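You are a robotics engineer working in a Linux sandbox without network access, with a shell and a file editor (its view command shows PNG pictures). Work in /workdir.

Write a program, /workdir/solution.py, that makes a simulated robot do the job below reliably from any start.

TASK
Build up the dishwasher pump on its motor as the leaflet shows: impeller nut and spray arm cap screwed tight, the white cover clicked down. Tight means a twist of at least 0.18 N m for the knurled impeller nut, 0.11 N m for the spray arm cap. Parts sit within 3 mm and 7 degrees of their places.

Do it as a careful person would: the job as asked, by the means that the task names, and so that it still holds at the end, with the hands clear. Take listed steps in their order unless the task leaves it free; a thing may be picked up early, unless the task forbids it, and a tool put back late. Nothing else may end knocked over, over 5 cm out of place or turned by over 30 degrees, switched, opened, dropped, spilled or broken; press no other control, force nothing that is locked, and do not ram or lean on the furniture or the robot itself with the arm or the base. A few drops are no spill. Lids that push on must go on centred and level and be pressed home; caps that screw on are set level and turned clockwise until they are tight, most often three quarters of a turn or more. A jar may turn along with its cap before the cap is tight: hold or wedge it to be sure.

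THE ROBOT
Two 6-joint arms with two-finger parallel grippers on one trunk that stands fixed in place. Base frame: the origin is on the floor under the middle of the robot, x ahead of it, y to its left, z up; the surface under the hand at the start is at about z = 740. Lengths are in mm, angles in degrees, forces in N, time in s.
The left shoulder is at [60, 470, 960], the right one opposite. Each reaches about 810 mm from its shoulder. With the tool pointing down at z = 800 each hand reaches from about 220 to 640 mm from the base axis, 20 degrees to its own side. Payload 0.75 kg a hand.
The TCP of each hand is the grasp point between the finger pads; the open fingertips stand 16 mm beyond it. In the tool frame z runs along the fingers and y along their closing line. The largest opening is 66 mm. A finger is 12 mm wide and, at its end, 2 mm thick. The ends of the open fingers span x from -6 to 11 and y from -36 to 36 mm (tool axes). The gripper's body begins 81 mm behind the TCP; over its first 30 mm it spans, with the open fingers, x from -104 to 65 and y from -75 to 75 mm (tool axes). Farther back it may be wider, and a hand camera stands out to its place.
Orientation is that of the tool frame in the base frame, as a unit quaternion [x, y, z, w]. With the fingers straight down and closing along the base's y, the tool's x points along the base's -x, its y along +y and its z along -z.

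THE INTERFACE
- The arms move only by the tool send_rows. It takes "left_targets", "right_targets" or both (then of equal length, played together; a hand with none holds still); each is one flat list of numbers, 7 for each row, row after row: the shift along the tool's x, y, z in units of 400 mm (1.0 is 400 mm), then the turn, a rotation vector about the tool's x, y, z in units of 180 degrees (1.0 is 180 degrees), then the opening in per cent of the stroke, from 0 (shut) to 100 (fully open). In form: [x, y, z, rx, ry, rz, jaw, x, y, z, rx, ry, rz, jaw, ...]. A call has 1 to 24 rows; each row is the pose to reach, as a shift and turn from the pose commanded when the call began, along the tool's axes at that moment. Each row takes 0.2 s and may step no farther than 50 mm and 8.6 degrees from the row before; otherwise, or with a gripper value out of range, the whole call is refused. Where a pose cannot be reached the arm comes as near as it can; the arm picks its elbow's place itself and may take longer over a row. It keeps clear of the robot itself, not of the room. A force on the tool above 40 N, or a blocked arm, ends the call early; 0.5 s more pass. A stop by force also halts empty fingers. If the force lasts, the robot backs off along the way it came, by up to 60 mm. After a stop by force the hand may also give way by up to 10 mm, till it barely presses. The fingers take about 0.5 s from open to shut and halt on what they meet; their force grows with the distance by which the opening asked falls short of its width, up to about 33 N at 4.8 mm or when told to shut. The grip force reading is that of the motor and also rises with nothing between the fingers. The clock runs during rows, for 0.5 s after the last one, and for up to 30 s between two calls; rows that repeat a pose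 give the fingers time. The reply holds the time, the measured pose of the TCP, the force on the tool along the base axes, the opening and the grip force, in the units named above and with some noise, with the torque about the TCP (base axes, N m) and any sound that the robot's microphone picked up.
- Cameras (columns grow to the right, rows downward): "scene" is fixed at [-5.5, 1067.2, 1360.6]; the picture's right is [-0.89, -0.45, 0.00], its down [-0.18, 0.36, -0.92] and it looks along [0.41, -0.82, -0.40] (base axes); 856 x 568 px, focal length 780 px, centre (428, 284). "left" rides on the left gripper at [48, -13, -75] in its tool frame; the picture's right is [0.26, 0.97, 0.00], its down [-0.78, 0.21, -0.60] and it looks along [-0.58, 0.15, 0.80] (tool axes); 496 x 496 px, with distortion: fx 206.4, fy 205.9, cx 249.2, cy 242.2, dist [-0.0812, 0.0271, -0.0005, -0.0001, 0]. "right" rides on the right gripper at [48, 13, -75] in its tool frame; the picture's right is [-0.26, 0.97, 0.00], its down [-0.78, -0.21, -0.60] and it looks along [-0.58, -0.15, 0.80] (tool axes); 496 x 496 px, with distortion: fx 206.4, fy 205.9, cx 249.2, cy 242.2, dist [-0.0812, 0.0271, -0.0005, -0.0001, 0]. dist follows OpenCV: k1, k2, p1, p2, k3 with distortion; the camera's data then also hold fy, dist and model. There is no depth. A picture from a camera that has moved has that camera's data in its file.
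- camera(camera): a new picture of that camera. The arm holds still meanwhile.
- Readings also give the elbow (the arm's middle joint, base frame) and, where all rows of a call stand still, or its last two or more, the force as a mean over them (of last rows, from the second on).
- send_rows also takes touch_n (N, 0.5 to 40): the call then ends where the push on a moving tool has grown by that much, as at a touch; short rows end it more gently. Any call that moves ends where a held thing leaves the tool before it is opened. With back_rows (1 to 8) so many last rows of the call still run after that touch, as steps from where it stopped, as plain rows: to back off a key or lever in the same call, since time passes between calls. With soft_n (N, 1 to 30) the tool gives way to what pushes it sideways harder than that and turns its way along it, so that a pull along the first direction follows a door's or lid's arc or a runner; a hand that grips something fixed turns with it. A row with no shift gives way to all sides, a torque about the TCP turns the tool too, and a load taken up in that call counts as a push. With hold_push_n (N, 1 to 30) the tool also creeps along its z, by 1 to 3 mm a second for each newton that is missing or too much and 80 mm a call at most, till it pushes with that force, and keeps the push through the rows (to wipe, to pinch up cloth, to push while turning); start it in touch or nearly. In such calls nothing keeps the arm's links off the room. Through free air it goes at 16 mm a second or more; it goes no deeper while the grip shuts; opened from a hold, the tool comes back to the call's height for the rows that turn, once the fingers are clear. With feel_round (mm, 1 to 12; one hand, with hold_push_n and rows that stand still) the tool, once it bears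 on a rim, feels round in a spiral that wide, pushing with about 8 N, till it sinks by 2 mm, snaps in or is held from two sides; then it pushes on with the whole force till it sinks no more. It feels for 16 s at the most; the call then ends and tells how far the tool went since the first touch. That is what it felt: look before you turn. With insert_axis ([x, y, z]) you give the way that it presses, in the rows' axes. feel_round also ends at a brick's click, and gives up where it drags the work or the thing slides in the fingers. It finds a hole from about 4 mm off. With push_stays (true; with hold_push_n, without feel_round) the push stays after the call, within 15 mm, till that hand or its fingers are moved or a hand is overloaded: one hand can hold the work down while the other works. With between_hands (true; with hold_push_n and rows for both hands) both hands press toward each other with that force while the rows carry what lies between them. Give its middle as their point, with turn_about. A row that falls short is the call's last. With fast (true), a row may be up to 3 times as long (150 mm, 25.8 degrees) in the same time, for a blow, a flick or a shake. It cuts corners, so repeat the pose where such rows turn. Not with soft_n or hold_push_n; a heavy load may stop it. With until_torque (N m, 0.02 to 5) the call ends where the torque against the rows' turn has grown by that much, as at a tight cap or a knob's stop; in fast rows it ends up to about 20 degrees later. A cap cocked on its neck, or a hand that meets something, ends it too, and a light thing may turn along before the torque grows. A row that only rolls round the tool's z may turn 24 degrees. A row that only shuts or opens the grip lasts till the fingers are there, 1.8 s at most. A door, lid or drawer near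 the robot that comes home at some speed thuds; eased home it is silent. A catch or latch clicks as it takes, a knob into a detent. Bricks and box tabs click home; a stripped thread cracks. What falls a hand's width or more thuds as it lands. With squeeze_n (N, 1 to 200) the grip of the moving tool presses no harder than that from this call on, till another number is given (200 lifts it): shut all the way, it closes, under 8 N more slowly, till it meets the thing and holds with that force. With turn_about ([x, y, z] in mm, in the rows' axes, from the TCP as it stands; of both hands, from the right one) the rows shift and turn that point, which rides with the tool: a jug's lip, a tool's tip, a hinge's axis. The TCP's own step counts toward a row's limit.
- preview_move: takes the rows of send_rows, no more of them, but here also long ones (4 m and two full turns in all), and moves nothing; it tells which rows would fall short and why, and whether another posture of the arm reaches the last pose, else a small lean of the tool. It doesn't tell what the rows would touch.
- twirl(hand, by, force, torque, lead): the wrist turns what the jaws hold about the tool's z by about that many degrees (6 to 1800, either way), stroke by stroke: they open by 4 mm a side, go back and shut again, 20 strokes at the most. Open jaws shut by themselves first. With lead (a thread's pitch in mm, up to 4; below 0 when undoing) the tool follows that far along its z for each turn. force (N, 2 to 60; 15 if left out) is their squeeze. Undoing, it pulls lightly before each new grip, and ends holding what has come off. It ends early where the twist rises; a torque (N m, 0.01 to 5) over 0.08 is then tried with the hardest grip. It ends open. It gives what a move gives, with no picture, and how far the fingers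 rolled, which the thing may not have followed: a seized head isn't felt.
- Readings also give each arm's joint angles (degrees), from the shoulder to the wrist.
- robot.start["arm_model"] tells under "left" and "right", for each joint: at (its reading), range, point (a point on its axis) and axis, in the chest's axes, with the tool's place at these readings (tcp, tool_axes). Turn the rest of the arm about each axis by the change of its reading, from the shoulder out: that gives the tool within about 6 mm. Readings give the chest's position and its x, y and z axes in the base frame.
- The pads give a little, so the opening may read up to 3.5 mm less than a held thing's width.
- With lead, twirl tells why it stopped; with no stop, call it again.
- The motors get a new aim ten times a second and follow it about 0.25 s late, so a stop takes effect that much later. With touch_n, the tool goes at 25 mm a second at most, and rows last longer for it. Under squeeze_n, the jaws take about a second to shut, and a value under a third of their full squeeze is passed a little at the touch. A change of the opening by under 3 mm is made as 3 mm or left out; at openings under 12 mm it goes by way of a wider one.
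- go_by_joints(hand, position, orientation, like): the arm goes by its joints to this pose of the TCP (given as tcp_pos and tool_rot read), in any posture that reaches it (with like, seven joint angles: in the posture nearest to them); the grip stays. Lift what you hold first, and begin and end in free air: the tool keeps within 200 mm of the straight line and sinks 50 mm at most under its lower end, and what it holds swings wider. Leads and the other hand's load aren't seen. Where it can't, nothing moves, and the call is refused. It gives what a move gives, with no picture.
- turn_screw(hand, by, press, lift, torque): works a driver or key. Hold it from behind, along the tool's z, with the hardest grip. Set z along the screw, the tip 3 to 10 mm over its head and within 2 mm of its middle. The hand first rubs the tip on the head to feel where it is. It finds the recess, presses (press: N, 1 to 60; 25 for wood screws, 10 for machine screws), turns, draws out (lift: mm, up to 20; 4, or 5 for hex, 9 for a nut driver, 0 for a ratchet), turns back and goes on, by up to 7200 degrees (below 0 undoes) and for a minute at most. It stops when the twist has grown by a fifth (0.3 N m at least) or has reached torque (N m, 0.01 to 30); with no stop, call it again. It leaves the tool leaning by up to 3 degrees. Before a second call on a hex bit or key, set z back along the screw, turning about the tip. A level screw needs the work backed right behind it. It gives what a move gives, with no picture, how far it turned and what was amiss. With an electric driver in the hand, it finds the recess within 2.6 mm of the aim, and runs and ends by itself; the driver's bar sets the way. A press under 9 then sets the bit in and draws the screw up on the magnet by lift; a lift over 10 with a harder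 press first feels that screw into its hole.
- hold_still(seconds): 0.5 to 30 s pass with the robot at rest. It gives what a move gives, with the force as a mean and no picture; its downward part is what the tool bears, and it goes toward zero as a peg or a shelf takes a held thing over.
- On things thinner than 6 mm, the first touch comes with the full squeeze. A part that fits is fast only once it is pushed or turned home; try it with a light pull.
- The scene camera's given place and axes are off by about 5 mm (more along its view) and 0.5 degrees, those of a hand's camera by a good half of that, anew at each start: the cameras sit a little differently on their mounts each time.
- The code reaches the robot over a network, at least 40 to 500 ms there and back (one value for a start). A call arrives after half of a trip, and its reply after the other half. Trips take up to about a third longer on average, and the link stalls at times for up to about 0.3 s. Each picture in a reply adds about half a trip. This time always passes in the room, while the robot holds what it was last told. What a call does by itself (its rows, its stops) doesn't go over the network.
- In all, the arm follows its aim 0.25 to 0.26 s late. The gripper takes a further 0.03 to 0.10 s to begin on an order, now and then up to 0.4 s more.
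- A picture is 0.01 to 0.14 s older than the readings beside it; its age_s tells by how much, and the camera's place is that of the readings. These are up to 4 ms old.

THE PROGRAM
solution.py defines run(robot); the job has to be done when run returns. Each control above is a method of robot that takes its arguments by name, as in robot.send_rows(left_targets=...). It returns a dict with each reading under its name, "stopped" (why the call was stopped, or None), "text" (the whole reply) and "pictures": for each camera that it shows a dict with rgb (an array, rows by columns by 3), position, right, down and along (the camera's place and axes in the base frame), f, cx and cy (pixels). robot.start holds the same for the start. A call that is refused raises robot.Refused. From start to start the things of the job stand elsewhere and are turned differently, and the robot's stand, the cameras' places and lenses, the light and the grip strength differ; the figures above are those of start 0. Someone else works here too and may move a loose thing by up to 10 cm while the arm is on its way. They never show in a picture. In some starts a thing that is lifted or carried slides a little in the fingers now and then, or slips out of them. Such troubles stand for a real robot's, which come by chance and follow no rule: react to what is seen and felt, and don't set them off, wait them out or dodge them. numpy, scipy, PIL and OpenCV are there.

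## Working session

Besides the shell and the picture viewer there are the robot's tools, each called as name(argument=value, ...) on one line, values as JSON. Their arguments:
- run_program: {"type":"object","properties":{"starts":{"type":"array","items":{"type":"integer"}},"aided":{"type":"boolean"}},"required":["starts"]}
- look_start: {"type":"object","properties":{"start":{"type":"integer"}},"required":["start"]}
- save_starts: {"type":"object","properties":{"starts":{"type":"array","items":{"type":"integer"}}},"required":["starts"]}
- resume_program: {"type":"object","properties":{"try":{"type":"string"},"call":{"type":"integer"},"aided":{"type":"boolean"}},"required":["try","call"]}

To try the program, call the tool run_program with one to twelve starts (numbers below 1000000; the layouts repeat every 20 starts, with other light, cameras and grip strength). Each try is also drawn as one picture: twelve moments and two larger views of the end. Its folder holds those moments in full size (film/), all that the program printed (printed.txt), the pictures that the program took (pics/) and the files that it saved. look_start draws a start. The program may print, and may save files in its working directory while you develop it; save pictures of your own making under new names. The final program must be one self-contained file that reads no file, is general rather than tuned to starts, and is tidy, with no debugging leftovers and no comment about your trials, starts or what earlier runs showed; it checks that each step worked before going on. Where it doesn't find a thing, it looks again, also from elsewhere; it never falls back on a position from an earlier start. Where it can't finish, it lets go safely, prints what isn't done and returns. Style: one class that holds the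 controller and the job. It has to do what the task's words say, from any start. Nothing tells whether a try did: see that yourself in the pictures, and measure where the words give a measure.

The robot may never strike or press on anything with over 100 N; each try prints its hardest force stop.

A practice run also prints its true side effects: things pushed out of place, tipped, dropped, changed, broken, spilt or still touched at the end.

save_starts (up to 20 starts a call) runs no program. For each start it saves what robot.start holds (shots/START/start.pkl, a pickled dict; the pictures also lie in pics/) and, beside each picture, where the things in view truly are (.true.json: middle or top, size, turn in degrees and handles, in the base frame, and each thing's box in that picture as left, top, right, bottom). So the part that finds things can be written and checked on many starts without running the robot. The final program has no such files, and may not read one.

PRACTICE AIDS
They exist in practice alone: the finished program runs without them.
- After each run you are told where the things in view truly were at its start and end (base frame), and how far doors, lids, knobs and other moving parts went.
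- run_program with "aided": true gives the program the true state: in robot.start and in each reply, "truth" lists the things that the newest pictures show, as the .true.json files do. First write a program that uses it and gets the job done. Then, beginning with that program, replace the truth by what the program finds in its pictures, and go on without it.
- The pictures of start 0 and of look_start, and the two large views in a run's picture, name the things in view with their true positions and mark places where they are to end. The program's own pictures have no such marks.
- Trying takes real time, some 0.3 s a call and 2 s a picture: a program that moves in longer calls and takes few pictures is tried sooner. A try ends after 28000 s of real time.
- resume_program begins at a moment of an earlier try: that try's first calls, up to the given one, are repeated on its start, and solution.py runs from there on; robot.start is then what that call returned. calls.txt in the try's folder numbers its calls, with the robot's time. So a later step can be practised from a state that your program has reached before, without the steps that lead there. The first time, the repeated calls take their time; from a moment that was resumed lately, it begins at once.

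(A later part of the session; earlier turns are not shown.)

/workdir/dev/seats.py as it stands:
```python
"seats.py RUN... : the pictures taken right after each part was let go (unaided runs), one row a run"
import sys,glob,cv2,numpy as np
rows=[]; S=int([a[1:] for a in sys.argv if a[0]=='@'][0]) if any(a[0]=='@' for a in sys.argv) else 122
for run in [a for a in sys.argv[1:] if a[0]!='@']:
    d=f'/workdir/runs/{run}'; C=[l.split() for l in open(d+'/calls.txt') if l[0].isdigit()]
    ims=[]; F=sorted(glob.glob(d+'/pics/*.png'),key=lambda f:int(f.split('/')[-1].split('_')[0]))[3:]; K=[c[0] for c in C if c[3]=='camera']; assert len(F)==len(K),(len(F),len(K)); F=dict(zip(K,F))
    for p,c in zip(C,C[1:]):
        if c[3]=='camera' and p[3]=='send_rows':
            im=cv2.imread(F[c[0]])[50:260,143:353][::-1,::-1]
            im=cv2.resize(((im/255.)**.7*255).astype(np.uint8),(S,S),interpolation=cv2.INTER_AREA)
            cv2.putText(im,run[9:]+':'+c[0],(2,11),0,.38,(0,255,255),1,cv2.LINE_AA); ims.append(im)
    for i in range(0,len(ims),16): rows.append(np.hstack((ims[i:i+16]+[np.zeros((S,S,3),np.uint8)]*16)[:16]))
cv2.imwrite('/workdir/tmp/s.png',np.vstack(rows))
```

run_program(starts=[182,183,184,185,186,187,188,189,190,191,192,193])

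```text
start 182: the program ran to its end; ended at 939 s after 923 calls; force stops 0; side effects: none; picture: runs/077_start182/film.png
truly, at the start (base frame, mm): dishwasher pump motor middle [407.0, -7.0, 801.0], turned 171.0 degrees; shaft seal middle [282.0, 160.0, 748.0], turned -95.0 degrees; green drain impeller middle [295.0, 248.0, 758.0], turned -60.0 degrees; pump plate middle [304.0, 367.0, 750.0], turned -155.0 degrees; brass washer middle [352.0, 154.0, 748.0], turned -95.0 degrees; blue wash impeller middle [439.0, 175.0, 754.0], turned -95.0 degrees; mesh filter middle [484.0, 322.0, 766.0], turned -95.0 degrees; red bearing ring middle [381.0, -192.0, 748.0], turned -87.0 degrees; red bearing ring middle [414.0, -306.0, 748.0], turned 17.0 degrees; spray arm middle [422.0, -374.0, 753.0], turned 3.0 degrees; knurled impeller nut middle [519.0, 168.0, 750.0], turned -95.0 degrees; pump cover middle [493.0, -225.0, 795.0], turned -87.0 degrees; spray arm cap middle [304.0, -236.0, 757.0], turned -87.0 degrees; wide pump tray middle [408.0, 264.0, 746.0], turned -95.0 degrees; spray arm tray middle [417.0, -290.0, 746.0], turned -87.0 degrees
truly, at the end (base frame, mm): dishwasher pump motor middle [343.0, -14.0, 801.0], turned 148.0 degrees; pump plate middle [343.0, -14.0, 816.0], turned 163.0 degrees; blue wash impeller middle [343.0, -14.0, 842.0], turned -119.0 degrees; mesh filter middle [344.0, -13.0, 809.0], turned -138.0 degrees; red bearing ring middle [343.0, -14.0, 902.0], turned 155.0 degrees; red bearing ring middle [343.0, -14.0, 876.0], turned -99.0 degrees; spray arm middle [343.0, -14.0, 889.0], turned -121.0 degrees; knurled impeller nut middle [343.0, -14.0, 858.0], turned -140.0 degrees; pump cover middle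 [343.0, -14.0, 865.0], turned 164.0 degrees; spray arm cap middle [343.0, -14.0, 920.0], turned 134.0 degrees; spray arm tray middle [417.0, -290.0, 746.0], turned -87.0 degrees; wide pump tray middle [408.0, 264.0, 746.0], turned -95.0 degrees; ginger tin middle [385.0, -735.0, 778.0], turned -95.0 degrees; nutmeg tin middle [465.0, -735.0, 778.0], turned -84.0 degrees; swivel spout middle [650.0, 555.0, 792.0], turned -90.0 degrees; nylon bearing ring middle [555.0, 655.0, 744.0], turned -90.0 degrees
cap: the cover came loose
The pump is built up.

start 183: the program ran to its end; ended at 945 s after 912 calls; force stops 0; side effects: none; picture: runs/077_start183/film.png
truly, at the start (base frame, mm): dishwasher pump motor middle [474.0, 49.0, 801.0], turned 25.0 degrees; shaft seal middle [310.0, 207.0, 748.0], turned -90.0 degrees; green drain impeller middle [308.0, 295.0, 758.0], turned -109.0 degrees; pump plate middle [340.0, 411.0, 750.0], turned 39.0 degrees; brass washer middle [380.0, 207.0, 748.0], turned -90.0 degrees; blue wash impeller middle [465.0, 237.0, 754.0], turned -90.0 degrees; mesh filter middle [495.0, 387.0, 766.0], turned -90.0 degrees; red bearing ring middle [395.0, -127.0, 748.0], turned -90.0 degrees; red bearing ring middle [421.0, -409.0, 744.0], turned 161.0 degrees; spray arm middle [425.0, -312.0, 753.0], turned 0.0 degrees; knurled impeller nut middle [545.0, 237.0, 750.0], turned -90.0 degrees; pump cover middle [505.0, -167.0, 795.0], turned -90.0 degrees; spray arm cap middle [315.0, -167.0, 757.0], turned -90.0 degrees; wide pump tray middle [425.0, 322.0, 746.0], turned -90.0 degrees; spray arm tray middle [425.0, -227.0, 746.0], turned -90.0 degrees; pump leaflet middle [720.0, 48.0, 873.0], turned -90.0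 degrees
truly, at the end (base frame, mm): dishwasher pump motor middle [335.0, 18.0, 801.0], turned 38.0 degrees; mesh filter middle [336.0, 18.0, 809.0], turned -139.0 degrees; red bearing ring middle [335.0, 18.0, 902.0], turned 138.0 degrees; spray arm middle [336.0, 17.0, 889.0], turned 15.0 degrees; pump cover middle [335.0, 18.0, 865.0], turned -64.0 degrees; spray arm cap middle [335.0, 18.0, 920.0], turned -95.0 degrees; wide pump tray middle [425.0, 322.0, 746.0], turned -90.0 degrees; spray arm tray middle [425.0, -227.0, 746.0], turned -90.0 degrees; ginger tin middle [385.0, -685.0, 778.0], turned -95.0 degrees; nutmeg tin middle [465.0, -685.0, 778.0], turned -84.0 degrees; moving label middle [605.0, -665.0, 815.0], turned -90.0 degrees; swivel spout middle [650.0, 605.0, 792.0], turned -90.0 degrees
seal: the motor is not where it was
The pump is built up.

start 184: the program ran to its end; ended at 1132 s after 924 calls; force stops 0; side effects: none; picture: runs/077_start184/film.png
truly, at the start (base frame, mm): dishwasher pump motor middle [585.0, 112.0, 801.0], turned -6.0 degrees; shaft seal middle [416.0, 272.0, 748.0], turned -90.0 degrees; green drain impeller middle [426.0, 352.0, 758.0], turned -90.0 degrees; pump plate middle [455.0, 493.0, 750.0], turned 69.0 degrees; brass washer middle [486.0, 272.0, 748.0], turned -90.0 degrees; blue wash impeller middle [571.0, 302.0, 754.0], turned -90.0 degrees; mesh filter middle [628.0, 461.0, 766.0], turned 161.0 degrees; red bearing ring middle [493.0, -86.0, 748.0], turned -88.0 degrees; red bearing ring middle [495.0, -161.0, 748.0], turned -88.0 degrees; spray arm middle [528.0, -270.0, 753.0], turned 2.0 degrees; knurled impeller nut middle [651.0, 302.0, 750.0], turned -90.0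 degrees; pump cover middle [604.0, -123.0, 795.0], turned -88.0 degrees; spray arm cap middle [414.0, -128.0, 757.0], turned -88.0 degrees; spray arm tray middle [526.0, -185.0, 746.0], turned -88.0 degrees; wide pump tray middle [531.0, 387.0, 746.0], turned -90.0 degrees
truly, at the end (base frame, mm): dishwasher pump motor middle [397.0, 52.0, 801.0], turned 45.0 degrees; pump plate middle [396.0, 53.0, 816.0], turned 15.0 degrees; mesh filter middle [397.0, 53.0, 809.0], turned 108.0 degrees; red bearing ring middle [396.0, 52.0, 902.0], turned -84.0 degrees; red bearing ring middle [397.0, 52.0, 876.0], turned -67.0 degrees; spray arm middle [397.0, 52.0, 889.0], turned 15.0 degrees; pump cover middle [397.0, 52.0, 865.0], turned -66.0 degrees; spray arm cap middle [397.0, 52.0, 920.0], turned -90.0 degrees; wide pump tray middle [532.0, 387.0, 746.0], turned -90.0 degrees; ginger tin middle [485.0, -635.0, 778.0], turned -95.0 degrees; nutmeg tin middle [565.0, -635.0, 778.0], turned -84.0 degrees; spray arm tray middle [526.0, -185.0, 746.0], turned -88.0 degrees
washer: the washer is not where it was
The pump is built up.

start 185: the program ran to its end; ended at 1217 s after 906 calls; force stops 0; side effects: none; picture: runs/077_start185/film.png
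truly, at the start (base frame, mm): dishwasher pump motor middle [461.0, -49.0, 801.0], turned 144.0 degrees; shaft seal middle [365.0, 116.0, 748.0], turned -90.0 degrees; green drain impeller middle [375.0, 196.0, 758.0], turned -90.0 degrees; pump plate middle [386.0, 334.0, 750.0], turned -164.0 degrees; brass washer middle [435.0, 116.0, 748.0], turned -90.0 degrees; blue wash impeller middle [520.0, 147.0, 754.0], turned -90.0 degrees; mesh filter middle [566.0, 304.0, 766.0], turned -58.0 degrees; red bearing ring middle [431.0, -248.0, 748.0], turned -91.0 degrees; red bearing ring middle [415.0, -373.0, 748.0], turned 89.0 degrees; spray arm middle [459.0, -433.0, 753.0], turned -1.0 degrees; knurled impeller nut middle [600.0, 147.0, 750.0], turned -90.0 degrees; pump cover middle [540.0, -289.0, 795.0], turned -91.0 degrees; spray arm cap middle [350.0, -287.0, 757.0], turned -91.0 degrees; wide pump tray middle [480.0, 231.0, 746.0], turned -90.0 degrees; spray arm tray middle [460.0, -348.0, 746.0], turned -91.0 degrees
truly, at the end (base frame, mm): dishwasher pump motor middle [343.0, -16.0, 801.0], turned 131.0 degrees; pump plate middle [343.0, -16.0, 816.0], turned 158.0 degrees; blue wash impeller middle [343.0, -16.0, 842.0], turned -115.0 degrees; mesh filter middle [344.0, -16.0, 809.0], turned -97.0 degrees; red bearing ring middle [343.0, -17.0, 902.0], turned -64.0 degrees; red bearing ring middle [343.0, -17.0, 876.0], turned 102.0 degrees; spray arm middle [343.0, -16.0, 889.0], turned 15.0 degrees; knurled impeller nut middle [343.0, -16.0, 858.0], turned -153.0 degrees; pump cover middle [343.0, -16.0, 865.0], turned -53.0 degrees; spray arm cap middle [343.0, -16.0, 920.0], turned -65.0 degrees; spray arm tray middle [460.0, -348.0, 746.0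], turned -91.0 degrees; wide pump tray middle [480.0, 231.0, 746.0], turned -90.0 degrees; nylon bearing ring middle [605.0, 605.0, 744.0], turned -90.0 degrees; ginger tin middle [435.0, -785.0, 778.0], turned -95.0 degrees
The pump is built up.

start 186: the program ran to its end; ended at 1081 s after 956 calls; force stops 0; side effects: none; picture: runs/077_start186/film.png
truly, at the start (base frame, mm): dishwasher pump motor middle [444.0, 47.0, 801.0], turned -112.0 degrees; shaft seal middle [318.0, 221.0, 748.0], turned -90.0 degrees; green drain impeller middle [351.0, 294.0, 758.0], turned 59.0 degrees; pump plate middle [325.0, 427.0, 750.0], turned 42.0 degrees; brass washer middle [388.0, 221.0, 748.0], turned -90.0 degrees; blue wash impeller middle [473.0, 251.0, 754.0], turned -90.0 degrees; mesh filter middle [497.0, 418.0, 766.0], turned -32.0 degrees; red bearing ring middle [376.0, -141.0, 748.0], turned -87.0 degrees; red bearing ring middle [368.0, -258.0, 748.0], turned -174.0 degrees; spray arm middle [414.0, -324.0, 753.0], turned 3.0 degrees; knurled impeller nut middle [553.0, 251.0, 750.0], turned -90.0 degrees; pump cover middle [488.0, -176.0, 795.0], turned -87.0 degrees; spray arm cap middle [298.0, -184.0, 757.0], turned -87.0 degrees; spray arm tray middle [411.0, -239.0, 746.0], turned -87.0 degrees; wide pump tray middle [433.0, 336.0, 746.0], turned -90.0 degrees; pump leaflet middle [720.0, 48.0, 873.0], turned -90.0 degrees
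truly, at the end (base frame, mm): dishwasher pump motor middle [335.0, 17.0, 801.0], turned -87.0 degrees; mesh filter middle [335.0, 17.0, 809.0], turned -80.0 degrees; red bearing ring middle [335.0, 17.0, 902.0], turned -148.0 degrees; spray arm middle [335.0, 17.0, 889.0], turned 15.0 degrees; pump cover middle [335.0, 17.0, 865.0], turned -64.0 degrees; spray arm cap middle [335.0, 17.0, 920.0], turned -77.0 degrees; wide pump tray middle [433.0, 336.0, 746.0], turned -90.0 degrees; spray arm tray middle [411.0, -239.0, 746.0], turned -87.0 degrees; ginger tin middle [385.0, -685.0, 778.0], turned -95.0 degrees; nutmeg tin middle [465.0, -685.0, 778.0], turned -84.0 degrees; moving label middle [605.0, -665.0, 815.0], turned -90.0 degrees
filter: the filter is not where it was
cover: the cover sits askew in the fingers
The pump is built up.

start 187: the program ran to its end; ended at 429 s after 397 calls; force stops 0; side effects: none; picture: runs/077_start187/film.png
truly, at the start (base frame, mm): dishwasher pump motor middle [484.0, 35.0, 801.0], turned 83.0 degrees; shaft seal middle [326.0, 173.0, 748.0], turned -89.0 degrees; green drain impeller middle [358.0, 258.0, 758.0], turned -153.0 degrees; pump plate middle [332.0, 392.0, 750.0], turned 12.0 degrees; brass washer middle [396.0, 174.0, 748.0], turned -89.0 degrees; blue wash impeller middle [480.0, 205.0, 754.0], turned -89.0 degrees; mesh filter middle [529.0, 367.0, 766.0], turned 158.0 degrees; red bearing ring middle [391.0, -140.0, 748.0], turned -92.0 degrees; red bearing ring middle [375.0, -231.0, 748.0], turned 49.0 degrees; spray arm middle [415.0, -326.0, 753.0], turned -2.0 degrees; knurled impeller nut middle [560.0, 205.0, 750.0], turned -89.0 degrees; pump cover middle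 [500.0, -183.0, 795.0], turned -92.0 degrees; spray arm cap middle [310.0, -177.0, 757.0], turned -92.0 degrees; spray arm tray middle [418.0, -241.0, 746.0], turned -92.0 degrees; wide pump tray middle [440.0, 289.0, 746.0], turned -89.0 degrees
truly, at the end (base frame, mm): dishwasher pump motor middle [342.0, 15.0, 801.0], turned 110.0 degrees; green drain impeller middle [342.0, 16.0, 810.0], turned -171.0 degrees; pump plate middle [342.0, 16.0, 816.0], turned -30.0 degrees; brass washer middle [301.0, 133.0, 748.0], turned -102.0 degrees; blue wash impeller middle [488.0, 203.0, 754.0], turned -88.0 degrees; mesh filter middle [532.0, 366.0, 766.0], turned 160.0 degrees; red bearing ring middle [391.0, -140.0, 748.0], turned -92.0 degrees; red bearing ring middle [375.0, -231.0, 748.0], turned 49.0 degrees; spray arm middle [415.0, -326.0, 753.0], turned -2.0 degrees; knurled impeller nut middle [569.0, 206.0, 750.0], turned -87.0 degrees; pump cover middle [500.0, -183.0, 795.0], turned -92.0 degrees; spray arm cap middle [310.0, -177.0, 757.0], turned -92.0 degrees; wide pump tray middle [446.0, 285.0, 746.0], turned -87.0 degrees; spray arm tray middle [418.0, -241.0, 746.0], turned -92.0 degrees; ginger tin middle [385.0, -685.0, 778.0], turned -95.0 degrees; nutmeg tin middle [465.0, -685.0, 778.0], turned -84.0 degrees
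washer: stopped (left hand): the held thing left the tool; the commanded pose is now the measured one
washer: stopped (left hand): the held thing left the tool; the commanded pose is now the measured one
washer: the washer sits askew in the fingers
washer: stopped (left hand): the held thing left the tool; the commanded pose is now the measured one
washer: the fingers did not close on the washer
washer: the fingers did not close on the washer
washer: the fingers did not close on the washer
Giving up: the washer could not be fitted
Not done: washer, blue impeller, nut, filter, cover, lower ring, spray arm, upper ring, cap

start 188: the program ran to its end; ended at 860 s after 898 calls; force stops 0; side effects: none; picture: runs/077_start188/film.png
truly, at the start (base frame, mm): dishwasher pump motor middle [372.0, 11.0, 801.0], turned -97.0 degrees; shaft seal middle [321.0, 179.0, 748.0], turned -92.0 degrees; green drain impeller middle [391.0, 270.0, 758.0], turned -63.0 degrees; pump plate middle [366.0, 398.0, 750.0], turned -50.0 degrees; brass washer middle [391.0, 177.0, 748.0], turned -92.0 degrees; blue wash impeller middle [476.0, 205.0, 754.0], turned -92.0 degrees; mesh filter middle [510.0, 354.0, 766.0], turned -92.0 degrees; red bearing ring middle [373.0, -165.0, 748.0], turned -91.0 degrees; red bearing ring middle [322.0, -278.0, 748.0], turned 25.0 degrees; spray arm middle [399.0, -351.0, 753.0], turned -1.0 degrees; knurled impeller nut middle [556.0, 203.0, 750.0], turned -92.0 degrees; pump cover middle [482.0, -208.0, 795.0], turned -91.0 degrees; spray arm cap middle [292.0, -204.0, 757.0], turned -91.0 degrees; wide pump tray middle [439.0, 291.0, 746.0], turned -92.0 degrees; spray arm tray middle [401.0, -266.0, 746.0], turned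 -91.0 degrees; pump leaflet middle [720.0, -2.0, 873.0], turned -90.0 degrees
truly, at the end (base frame, mm): dishwasher pump motor middle [334.0, 14.0, 801.0], turned -84.0 degrees; mesh filter middle [335.0, 14.0, 809.0], turned -138.0 degrees; red bearing ring middle [334.0, 14.0, 902.0], turned 49.0 degrees; spray arm middle [335.0, 14.0, 889.0], turned 13.0 degrees; pump cover middle [334.0, 14.0, 865.0], turned -63.0 degrees; spray arm cap middle [334.0, 14.0, 920.0], turned -79.0 degrees; spray arm tray middle [400.0, -266.0, 746.0], turned -91.0 degrees; wide pump tray middle [439.0, 291.0, 746.0], turned -91.0 degrees; ginger tin middle [385.0, -735.0, 778.0], turned -95.0 degrees; nutmeg tin middle [465.0, -735.0, 778.0], turned -84.0 degrees; swivel spout middle [650.0, 555.0, 792.0], turned -90.0 degrees; nylon bearing ring middle [555.0, 655.0, 744.0], turned -90.0 degrees; spout rest middle [653.0, 555.0, 763.0], turned -90.0 degrees
The pump is built up.

start 189: the program ran to its end; ended at 1017 s after 953 calls; force stops 0; side effects: none; picture: runs/077_start189/film.png
truly, at the start (base frame, mm): dishwasher pump motor middle [505.0, -94.0, 801.0], turned 87.0 degrees; shaft seal middle [365.0, 66.0, 748.0], turned -90.0 degrees; green drain impeller middle [391.0, 154.0, 758.0], turned -71.0 degrees; pump plate middle [381.0, 269.0, 750.0], turned 31.0 degrees; brass washer middle [435.0, 65.0, 748.0], turned -90.0 degrees; blue wash impeller middle [520.0, 95.0, 754.0], turned -90.0 degrees; mesh filter middle [552.0, 258.0, 766.0], turned 40.0 degrees; red bearing ring middle [435.0, -293.0, 748.0], turned -88.0 degrees; red bearing ring middle [407.0, -404.0, 748.0], turned 163.0 degrees; spray arm middle [471.0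, -477.0, 753.0], turned 2.0 degrees; knurled impeller nut middle [600.0, 94.0, 750.0], turned -90.0 degrees; pump cover middle [546.0, -330.0, 795.0], turned -88.0 degrees; spray arm cap middle [357.0, -335.0, 757.0], turned -88.0 degrees; wide pump tray middle [481.0, 180.0, 746.0], turned -90.0 degrees; spray arm tray middle [468.0, -392.0, 746.0], turned -88.0 degrees; pump leaflet middle [770.0, -102.0, 873.0], turned -90.0 degrees
truly, at the end (base frame, mm): dishwasher pump motor middle [341.0, -53.0, 801.0], turned 39.0 degrees; pump plate middle [341.0, -54.0, 816.0], turned 0.0 degrees; blue wash impeller middle [341.0, -53.0, 842.0], turned -114.0 degrees; mesh filter middle [341.0, -53.0, 809.0], turned 3.0 degrees; red bearing ring middle [341.0, -53.0, 902.0], turned -57.0 degrees; red bearing ring middle [341.0, -53.0, 876.0], turned -152.0 degrees; spray arm middle [341.0, -53.0, 889.0], turned 15.0 degrees; knurled impeller nut middle [341.0, -53.0, 858.0], turned -136.0 degrees; pump cover middle [341.0, -53.0, 865.0], turned -48.0 degrees; spray arm cap middle [341.0, -53.0, 920.0], turned -55.0 degrees; spray arm tray middle [468.0, -392.0, 746.0], turned -88.0 degrees; wide pump tray middle [481.0, 180.0, 746.0], turned -90.0 degrees; nylon bearing ring middle [605.0, 555.0, 744.0], turned -90.0 degrees; swivel spout middle [700.0, 455.0, 792.0], turned -90.0 degrees; nylon bearing ring middle [605.0, 630.0, 744.0], turned -90.0 degrees
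The pump is built up.

start 190: the program ran to its end; ended at 1054 s after 883 calls; force stops 0; side effects: none; picture: runs/077_start190/film.png
truly, at the start (base frame, mm): dishwasher pump motor middle [508.0, -41.0, 801.0], turned -15.0 degrees; shaft seal middle [377.0, 110.0, 748.0], turned -90.0 degrees; green drain impeller middle [420.0, 186.0, 758.0], turned -81.0 degrees; pump plate middle [401.0, 300.0, 750.0], turned -90.0 degrees; brass washer middle [447.0, 110.0, 748.0], turned -90.0 degrees; blue wash impeller middle [532.0, 141.0, 754.0], turned -90.0 degrees; mesh filter middle [558.0, 279.0, 766.0], turned 86.0 degrees; red bearing ring middle [457.0, -220.0, 748.0], turned -91.0 degrees; red bearing ring middle [456.0, -295.0, 748.0], turned -91.0 degrees; spray arm middle [484.0, -405.0, 753.0], turned -1.0 degrees; knurled impeller nut middle [612.0, 141.0, 750.0], turned -90.0 degrees; pump cover middle [566.0, -262.0, 795.0], turned -91.0 degrees; spray arm cap middle [377.0, -258.0, 757.0], turned -91.0 degrees; wide pump tray middle [491.0, 225.0, 746.0], turned -90.0 degrees
truly, at the end (base frame, mm): dishwasher pump motor middle [354.0, -25.0, 801.0], turned -19.0 degrees; pump plate middle [354.0, -24.0, 816.0], turned -123.0 degrees; blue wash impeller middle [354.0, -24.0, 842.0], turned -114.0 degrees; mesh filter middle [354.0, -24.0, 809.0], turned 49.0 degrees; red bearing ring middle [354.0, -25.0, 902.0], turned -66.0 degrees; red bearing ring middle [354.0, -25.0, 876.0], turned -58.0 degrees; spray arm middle [354.0, -25.0, 889.0], turned 15.0 degrees; knurled impeller nut middle [354.0, -25.0, 858.0], turned -149.0 degrees; pump cover middle [354.0, -25.0, 865.0], turned -57.0 degrees; spray arm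 cap middle [354.0, -25.0, 920.0], turned -82.0 degrees; spray arm tray middle [485.0, -320.0, 746.0], turned -91.0 degrees; wide pump tray middle [491.0, 225.0, 746.0], turned -90.0 degrees; nylon bearing ring middle [605.0, 605.0, 744.0], turned -90.0 degrees; ginger tin middle [435.0, -785.0, 778.0], turned -95.0 degrees
The pump is built up.

start 191: the program ran to its end; ended at 980 s after 967 calls; force stops 0; side effects: none; picture: runs/077_start191/film.png
truly, at the start (base frame, mm): dishwasher pump motor middle [530.0, -111.0, 801.0], turned -76.0 degrees; shaft seal middle [362.0, 51.0, 748.0], turned -90.0 degrees; green drain impeller middle [425.0, 131.0, 758.0], turned 130.0 degrees; pump plate middle [364.0, 248.0, 750.0], turned 57.0 degrees; brass washer middle [432.0, 51.0, 748.0], turned -90.0 degrees; blue wash impeller middle [517.0, 81.0, 754.0], turned -90.0 degrees; mesh filter middle [546.0, 232.0, 766.0], turned -90.0 degrees; red bearing ring middle [450.0, -295.0, 748.0], turned -90.0 degrees; red bearing ring middle [386.0, -406.0, 748.0], turned 164.0 degrees; spray arm middle [478.0, -481.0, 753.0], turned 0.0 degrees; knurled impeller nut middle [597.0, 82.0, 750.0], turned -90.0 degrees; pump cover middle [559.0, -336.0, 795.0], turned -90.0 degrees; spray arm cap middle [369.0, -335.0, 757.0], turned -90.0 degrees; spray arm tray middle [479.0, -396.0, 746.0], turned -90.0 degrees; wide pump tray middle [477.0, 166.0, 746.0], turned -90.0 degrees; yellow tea towel middle [765.0, -439.0, 770.0], its own corners [[695.0, -522.0, 741.0], [753.0, -391.0, 741.0], [714.0, -392.0, 742.0], [843.0, -536.0, 741.0]], 17% lying open
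truly, at the end (base frame, mm): dishwasher pump motor middle [343.0, -79.0, 801.0], turned -87.0 degrees; pump plate middle [343.0, -80.0, 816.0], turned 30.0 degrees; blue wash impeller middle [343.0, -79.0, 842.0], turned -111.0 degrees; mesh filter middle [342.0, -79.0, 809.0], turned -127.0 degrees; red bearing ring middle [343.0, -80.0, 876.0], turned -60.0 degrees; red bearing ring middle [343.0, -80.0, 902.0], turned -146.0 degrees; spray arm middle [343.0, -80.0, 889.0], turned 15.0 degrees; knurled impeller nut middle [343.0, -79.0, 858.0], turned -127.0 degrees; pump cover middle [343.0, -79.0, 865.0], turned -51.0 degrees; spray arm cap middle [343.0, -79.0, 920.0], turned -67.0 degrees; spray arm tray middle [479.0, -396.0, 746.0], turned -90.0 degrees; wide pump tray middle [477.0, 166.0, 746.0], turned -90.0 degrees; nylon bearing ring middle [605.0, 555.0, 744.0], turned -90.0 degrees
seal: the motor is not where it was
The pump is built up.

start 192: the program ran to its end; ended at 953 s after 922 calls; force stops 0; side effects: none; picture: runs/077_start192/film.png
truly, at the start (base frame, mm): dishwasher pump motor middle [424.0, -51.0, 801.0], turned 142.0 degrees; shaft seal middle [369.0, 115.0, 748.0], turned -89.0 degrees; green drain impeller middle [364.0, 213.0, 758.0], turned -83.0 degrees; pump plate middle [391.0, 305.0, 750.0], turned -89.0 degrees; brass washer middle [439.0, 116.0, 748.0], turned -89.0 degrees; blue wash impeller middle [523.0, 147.0, 754.0], turned -89.0 degrees; mesh filter middle [574.0, 292.0, 766.0], turned 150.0 degrees; red bearing ring middle [461.0, -235.0, 748.0], turned -90.0 degrees; red bearing ring middle [351.0, -333.0, 748.0], turned 12.0 degrees; spray arm middle [499.0, -450.0,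 753.0], turned -169.0 degrees; knurled impeller nut middle [603.0, 148.0, 750.0], turned -89.0 degrees; pump cover middle [571.0, -274.0, 795.0], turned -90.0 degrees; spray arm cap middle [381.0, -275.0, 757.0], turned -90.0 degrees; wide pump tray middle [482.0, 232.0, 746.0], turned -89.0 degrees
truly, at the end (base frame, mm): dishwasher pump motor middle [346.0, -17.0, 801.0], turned 109.0 degrees; pump plate middle [346.0, -18.0, 816.0], turned -122.0 degrees; blue wash impeller middle [346.0, -18.0, 842.0], turned -115.0 degrees; mesh filter middle [346.0, -18.0, 809.0], turned 113.0 degrees; red bearing ring middle [345.0, -17.0, 876.0], turned -73.0 degrees; red bearing ring middle [345.0, -18.0, 902.0], turned 63.0 degrees; spray arm middle [345.0, -17.0, 889.0], turned -164.0 degrees; knurled impeller nut middle [346.0, -17.0, 858.0], turned -135.0 degrees; pump cover middle [346.0, -17.0, 865.0], turned -53.0 degrees; spray arm cap middle [346.0, -17.0, 920.0], turned -87.0 degrees; spray arm tray middle [492.0, -335.0, 746.0], turned -90.0 degrees; wide pump tray middle [482.0, 232.0, 746.0], turned -89.0 degrees; nylon bearing ring middle [605.0, 605.0, 744.0], turned -90.0 degrees; ginger tin middle [435.0, -785.0, 778.0], turned -95.0 degrees
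seal: the motor is not where it was
The pump is built up.

start 193: the program ran to its end; ended at 1300 s after 933 calls; force stops 0; side effects: none; picture: runs/077_start193/film.png
truly, at the start (base frame, mm): dishwasher pump motor middle [527.0, -56.0, 801.0], turned -124.0 degrees; shaft seal middle [419.0, 127.0, 748.0], turned -91.0 degrees; green drain impeller middle [431.0, 206.0, 758.0], turned -91.0 degrees; pump plate middle [438.0, 341.0, 750.0], turned -102.0 degrees; brass washer middle [489.0, 125.0, 748.0], turned -91.0 degrees; blue wash impeller middle [575.0, 153.0, 754.0], turned -91.0 degrees; mesh filter middle [608.0, 302.0, 766.0], turned -91.0 degrees; red bearing ring middle [495.0, -227.0, 748.0], turned -90.0 degrees; red bearing ring middle [448.0, -342.0, 748.0], turned -168.0 degrees; spray arm middle [525.0, -412.0, 753.0], turned 0.0 degrees; knurled impeller nut middle [655.0, 151.0, 750.0], turned -91.0 degrees; pump cover middle [605.0, -267.0, 795.0], turned -90.0 degrees; spray arm cap middle [415.0, -267.0, 757.0], turned -90.0 degrees; wide pump tray middle [537.0, 239.0, 746.0], turned -91.0 degrees
truly, at the end (base frame, mm): dishwasher pump motor middle [394.0, -51.0, 801.0], turned -132.0 degrees; pump plate middle [394.0, -50.0, 816.0], turned -140.0 degrees; blue wash impeller middle [394.0, -50.0, 842.0], turned -118.0 degrees; mesh filter middle [394.0, -51.0, 809.0], turned -133.0 degrees; red bearing ring middle [394.0, -51.0, 902.0], turned 69.0 degrees; red bearing ring middle [394.0, -51.0, 876.0], turned -134.0 degrees; spray arm middle [394.0, -51.0, 889.0], turned 14.0 degrees; knurled impeller nut middle [394.0, -51.0, 858.0], turned -153.0 degrees; pump cover middle [394.0, -51.0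, 865.0], turned -59.0 degrees; spray arm cap middle [394.0, -51.0, 920.0], turned -80.0 degrees; spray arm tray middle [525.0, -327.0, 746.0], turned -90.0 degrees; wide pump tray middle [537.0, 239.0, 746.0], turned -91.0 degrees
The pump is built up.
```

```bash
cd /workdir; cd dev; rm -f ../tmp/s.png; export OMP_NUM_THREADS=1; python3 seats.py 077_start18{2,3,4,5,6,8,9} 077_start19{0,1,2,3} @104; grep camera ../runs/077_start187/calls.txt | awk '{printf "%s ",$1}' | cut -c150-900
```

```text
16 218 220 228 232 237 244 255 258 263 270 281 285 290 299 312 317 322 344 348 353 371 375 380 
```

View /workdir/tmp/s.png

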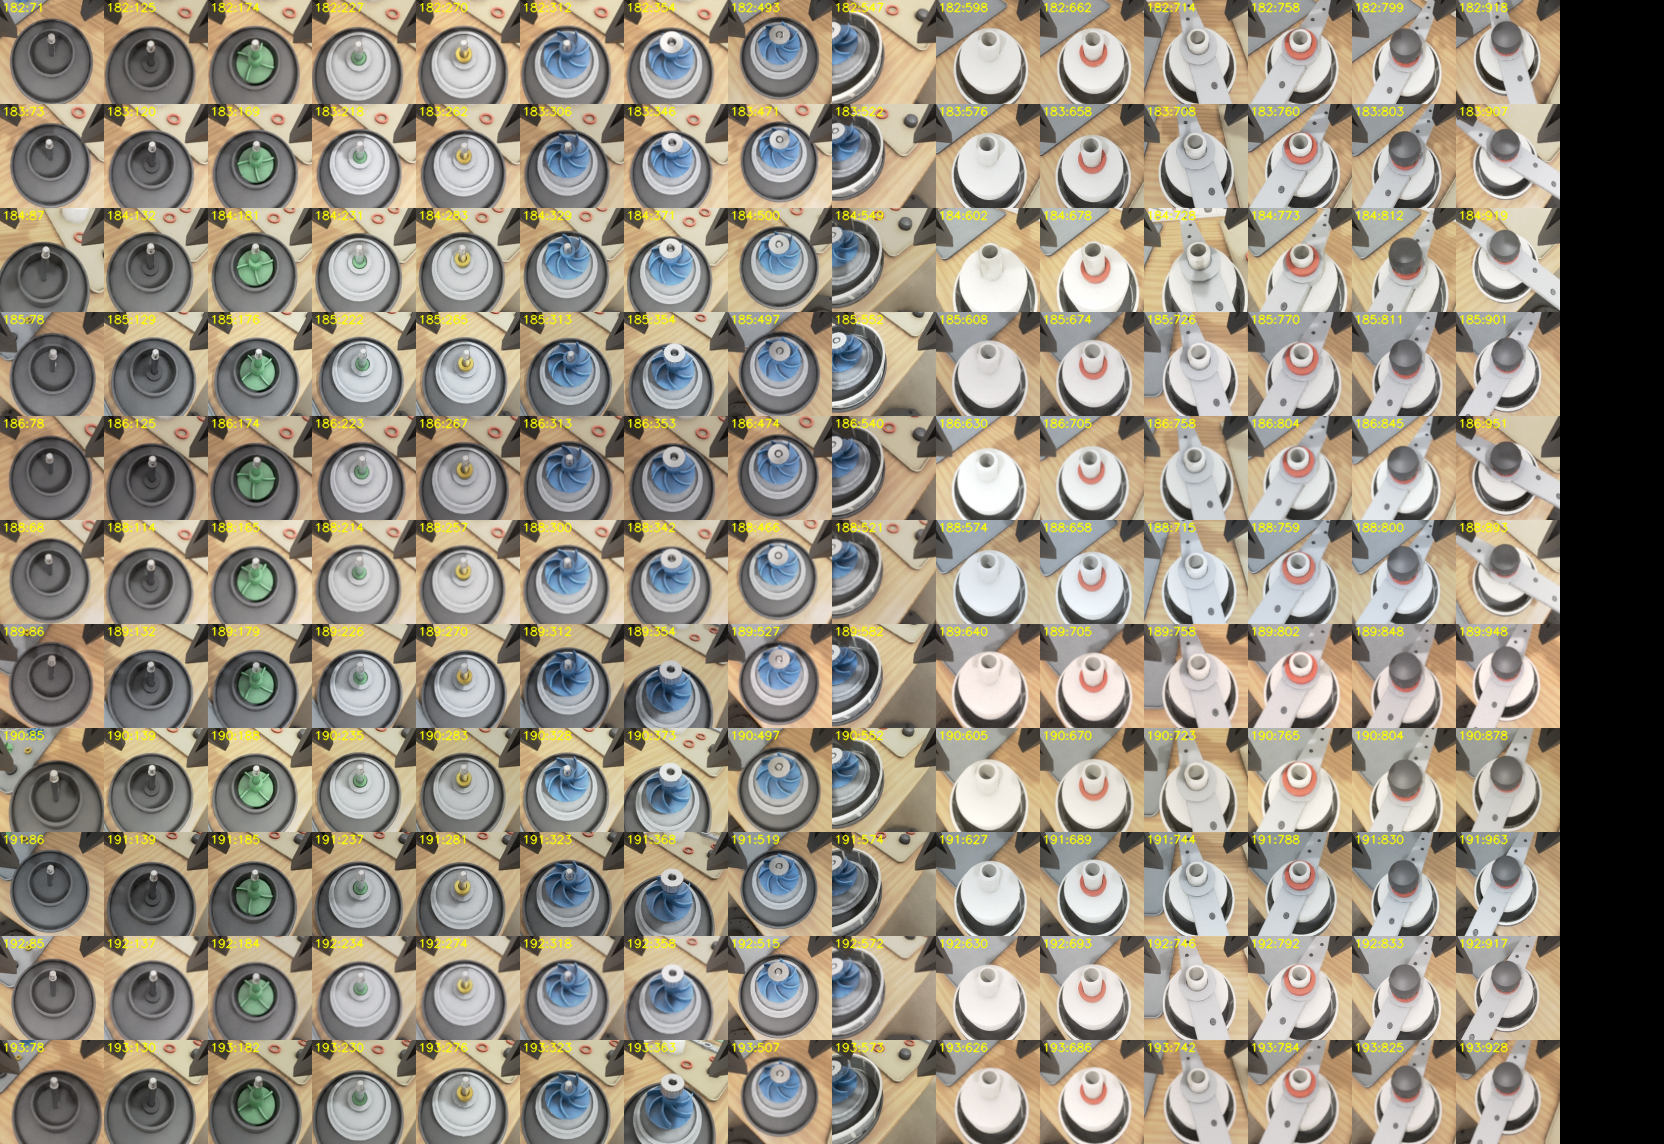

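```bash
cd /workdir; cmp solution.py dev/solution_v4.py && echo same; wc -l solution.py; ls src; ls -d */
```

```text
same
1542 solution.py
a_head.py
b_model.py
c_vision.py
d_motion.py
e_job.py
__pycache__/
dev/
pics/
runs/
shots/
src/
src_v1/
start0/
tmp/
tools/
```

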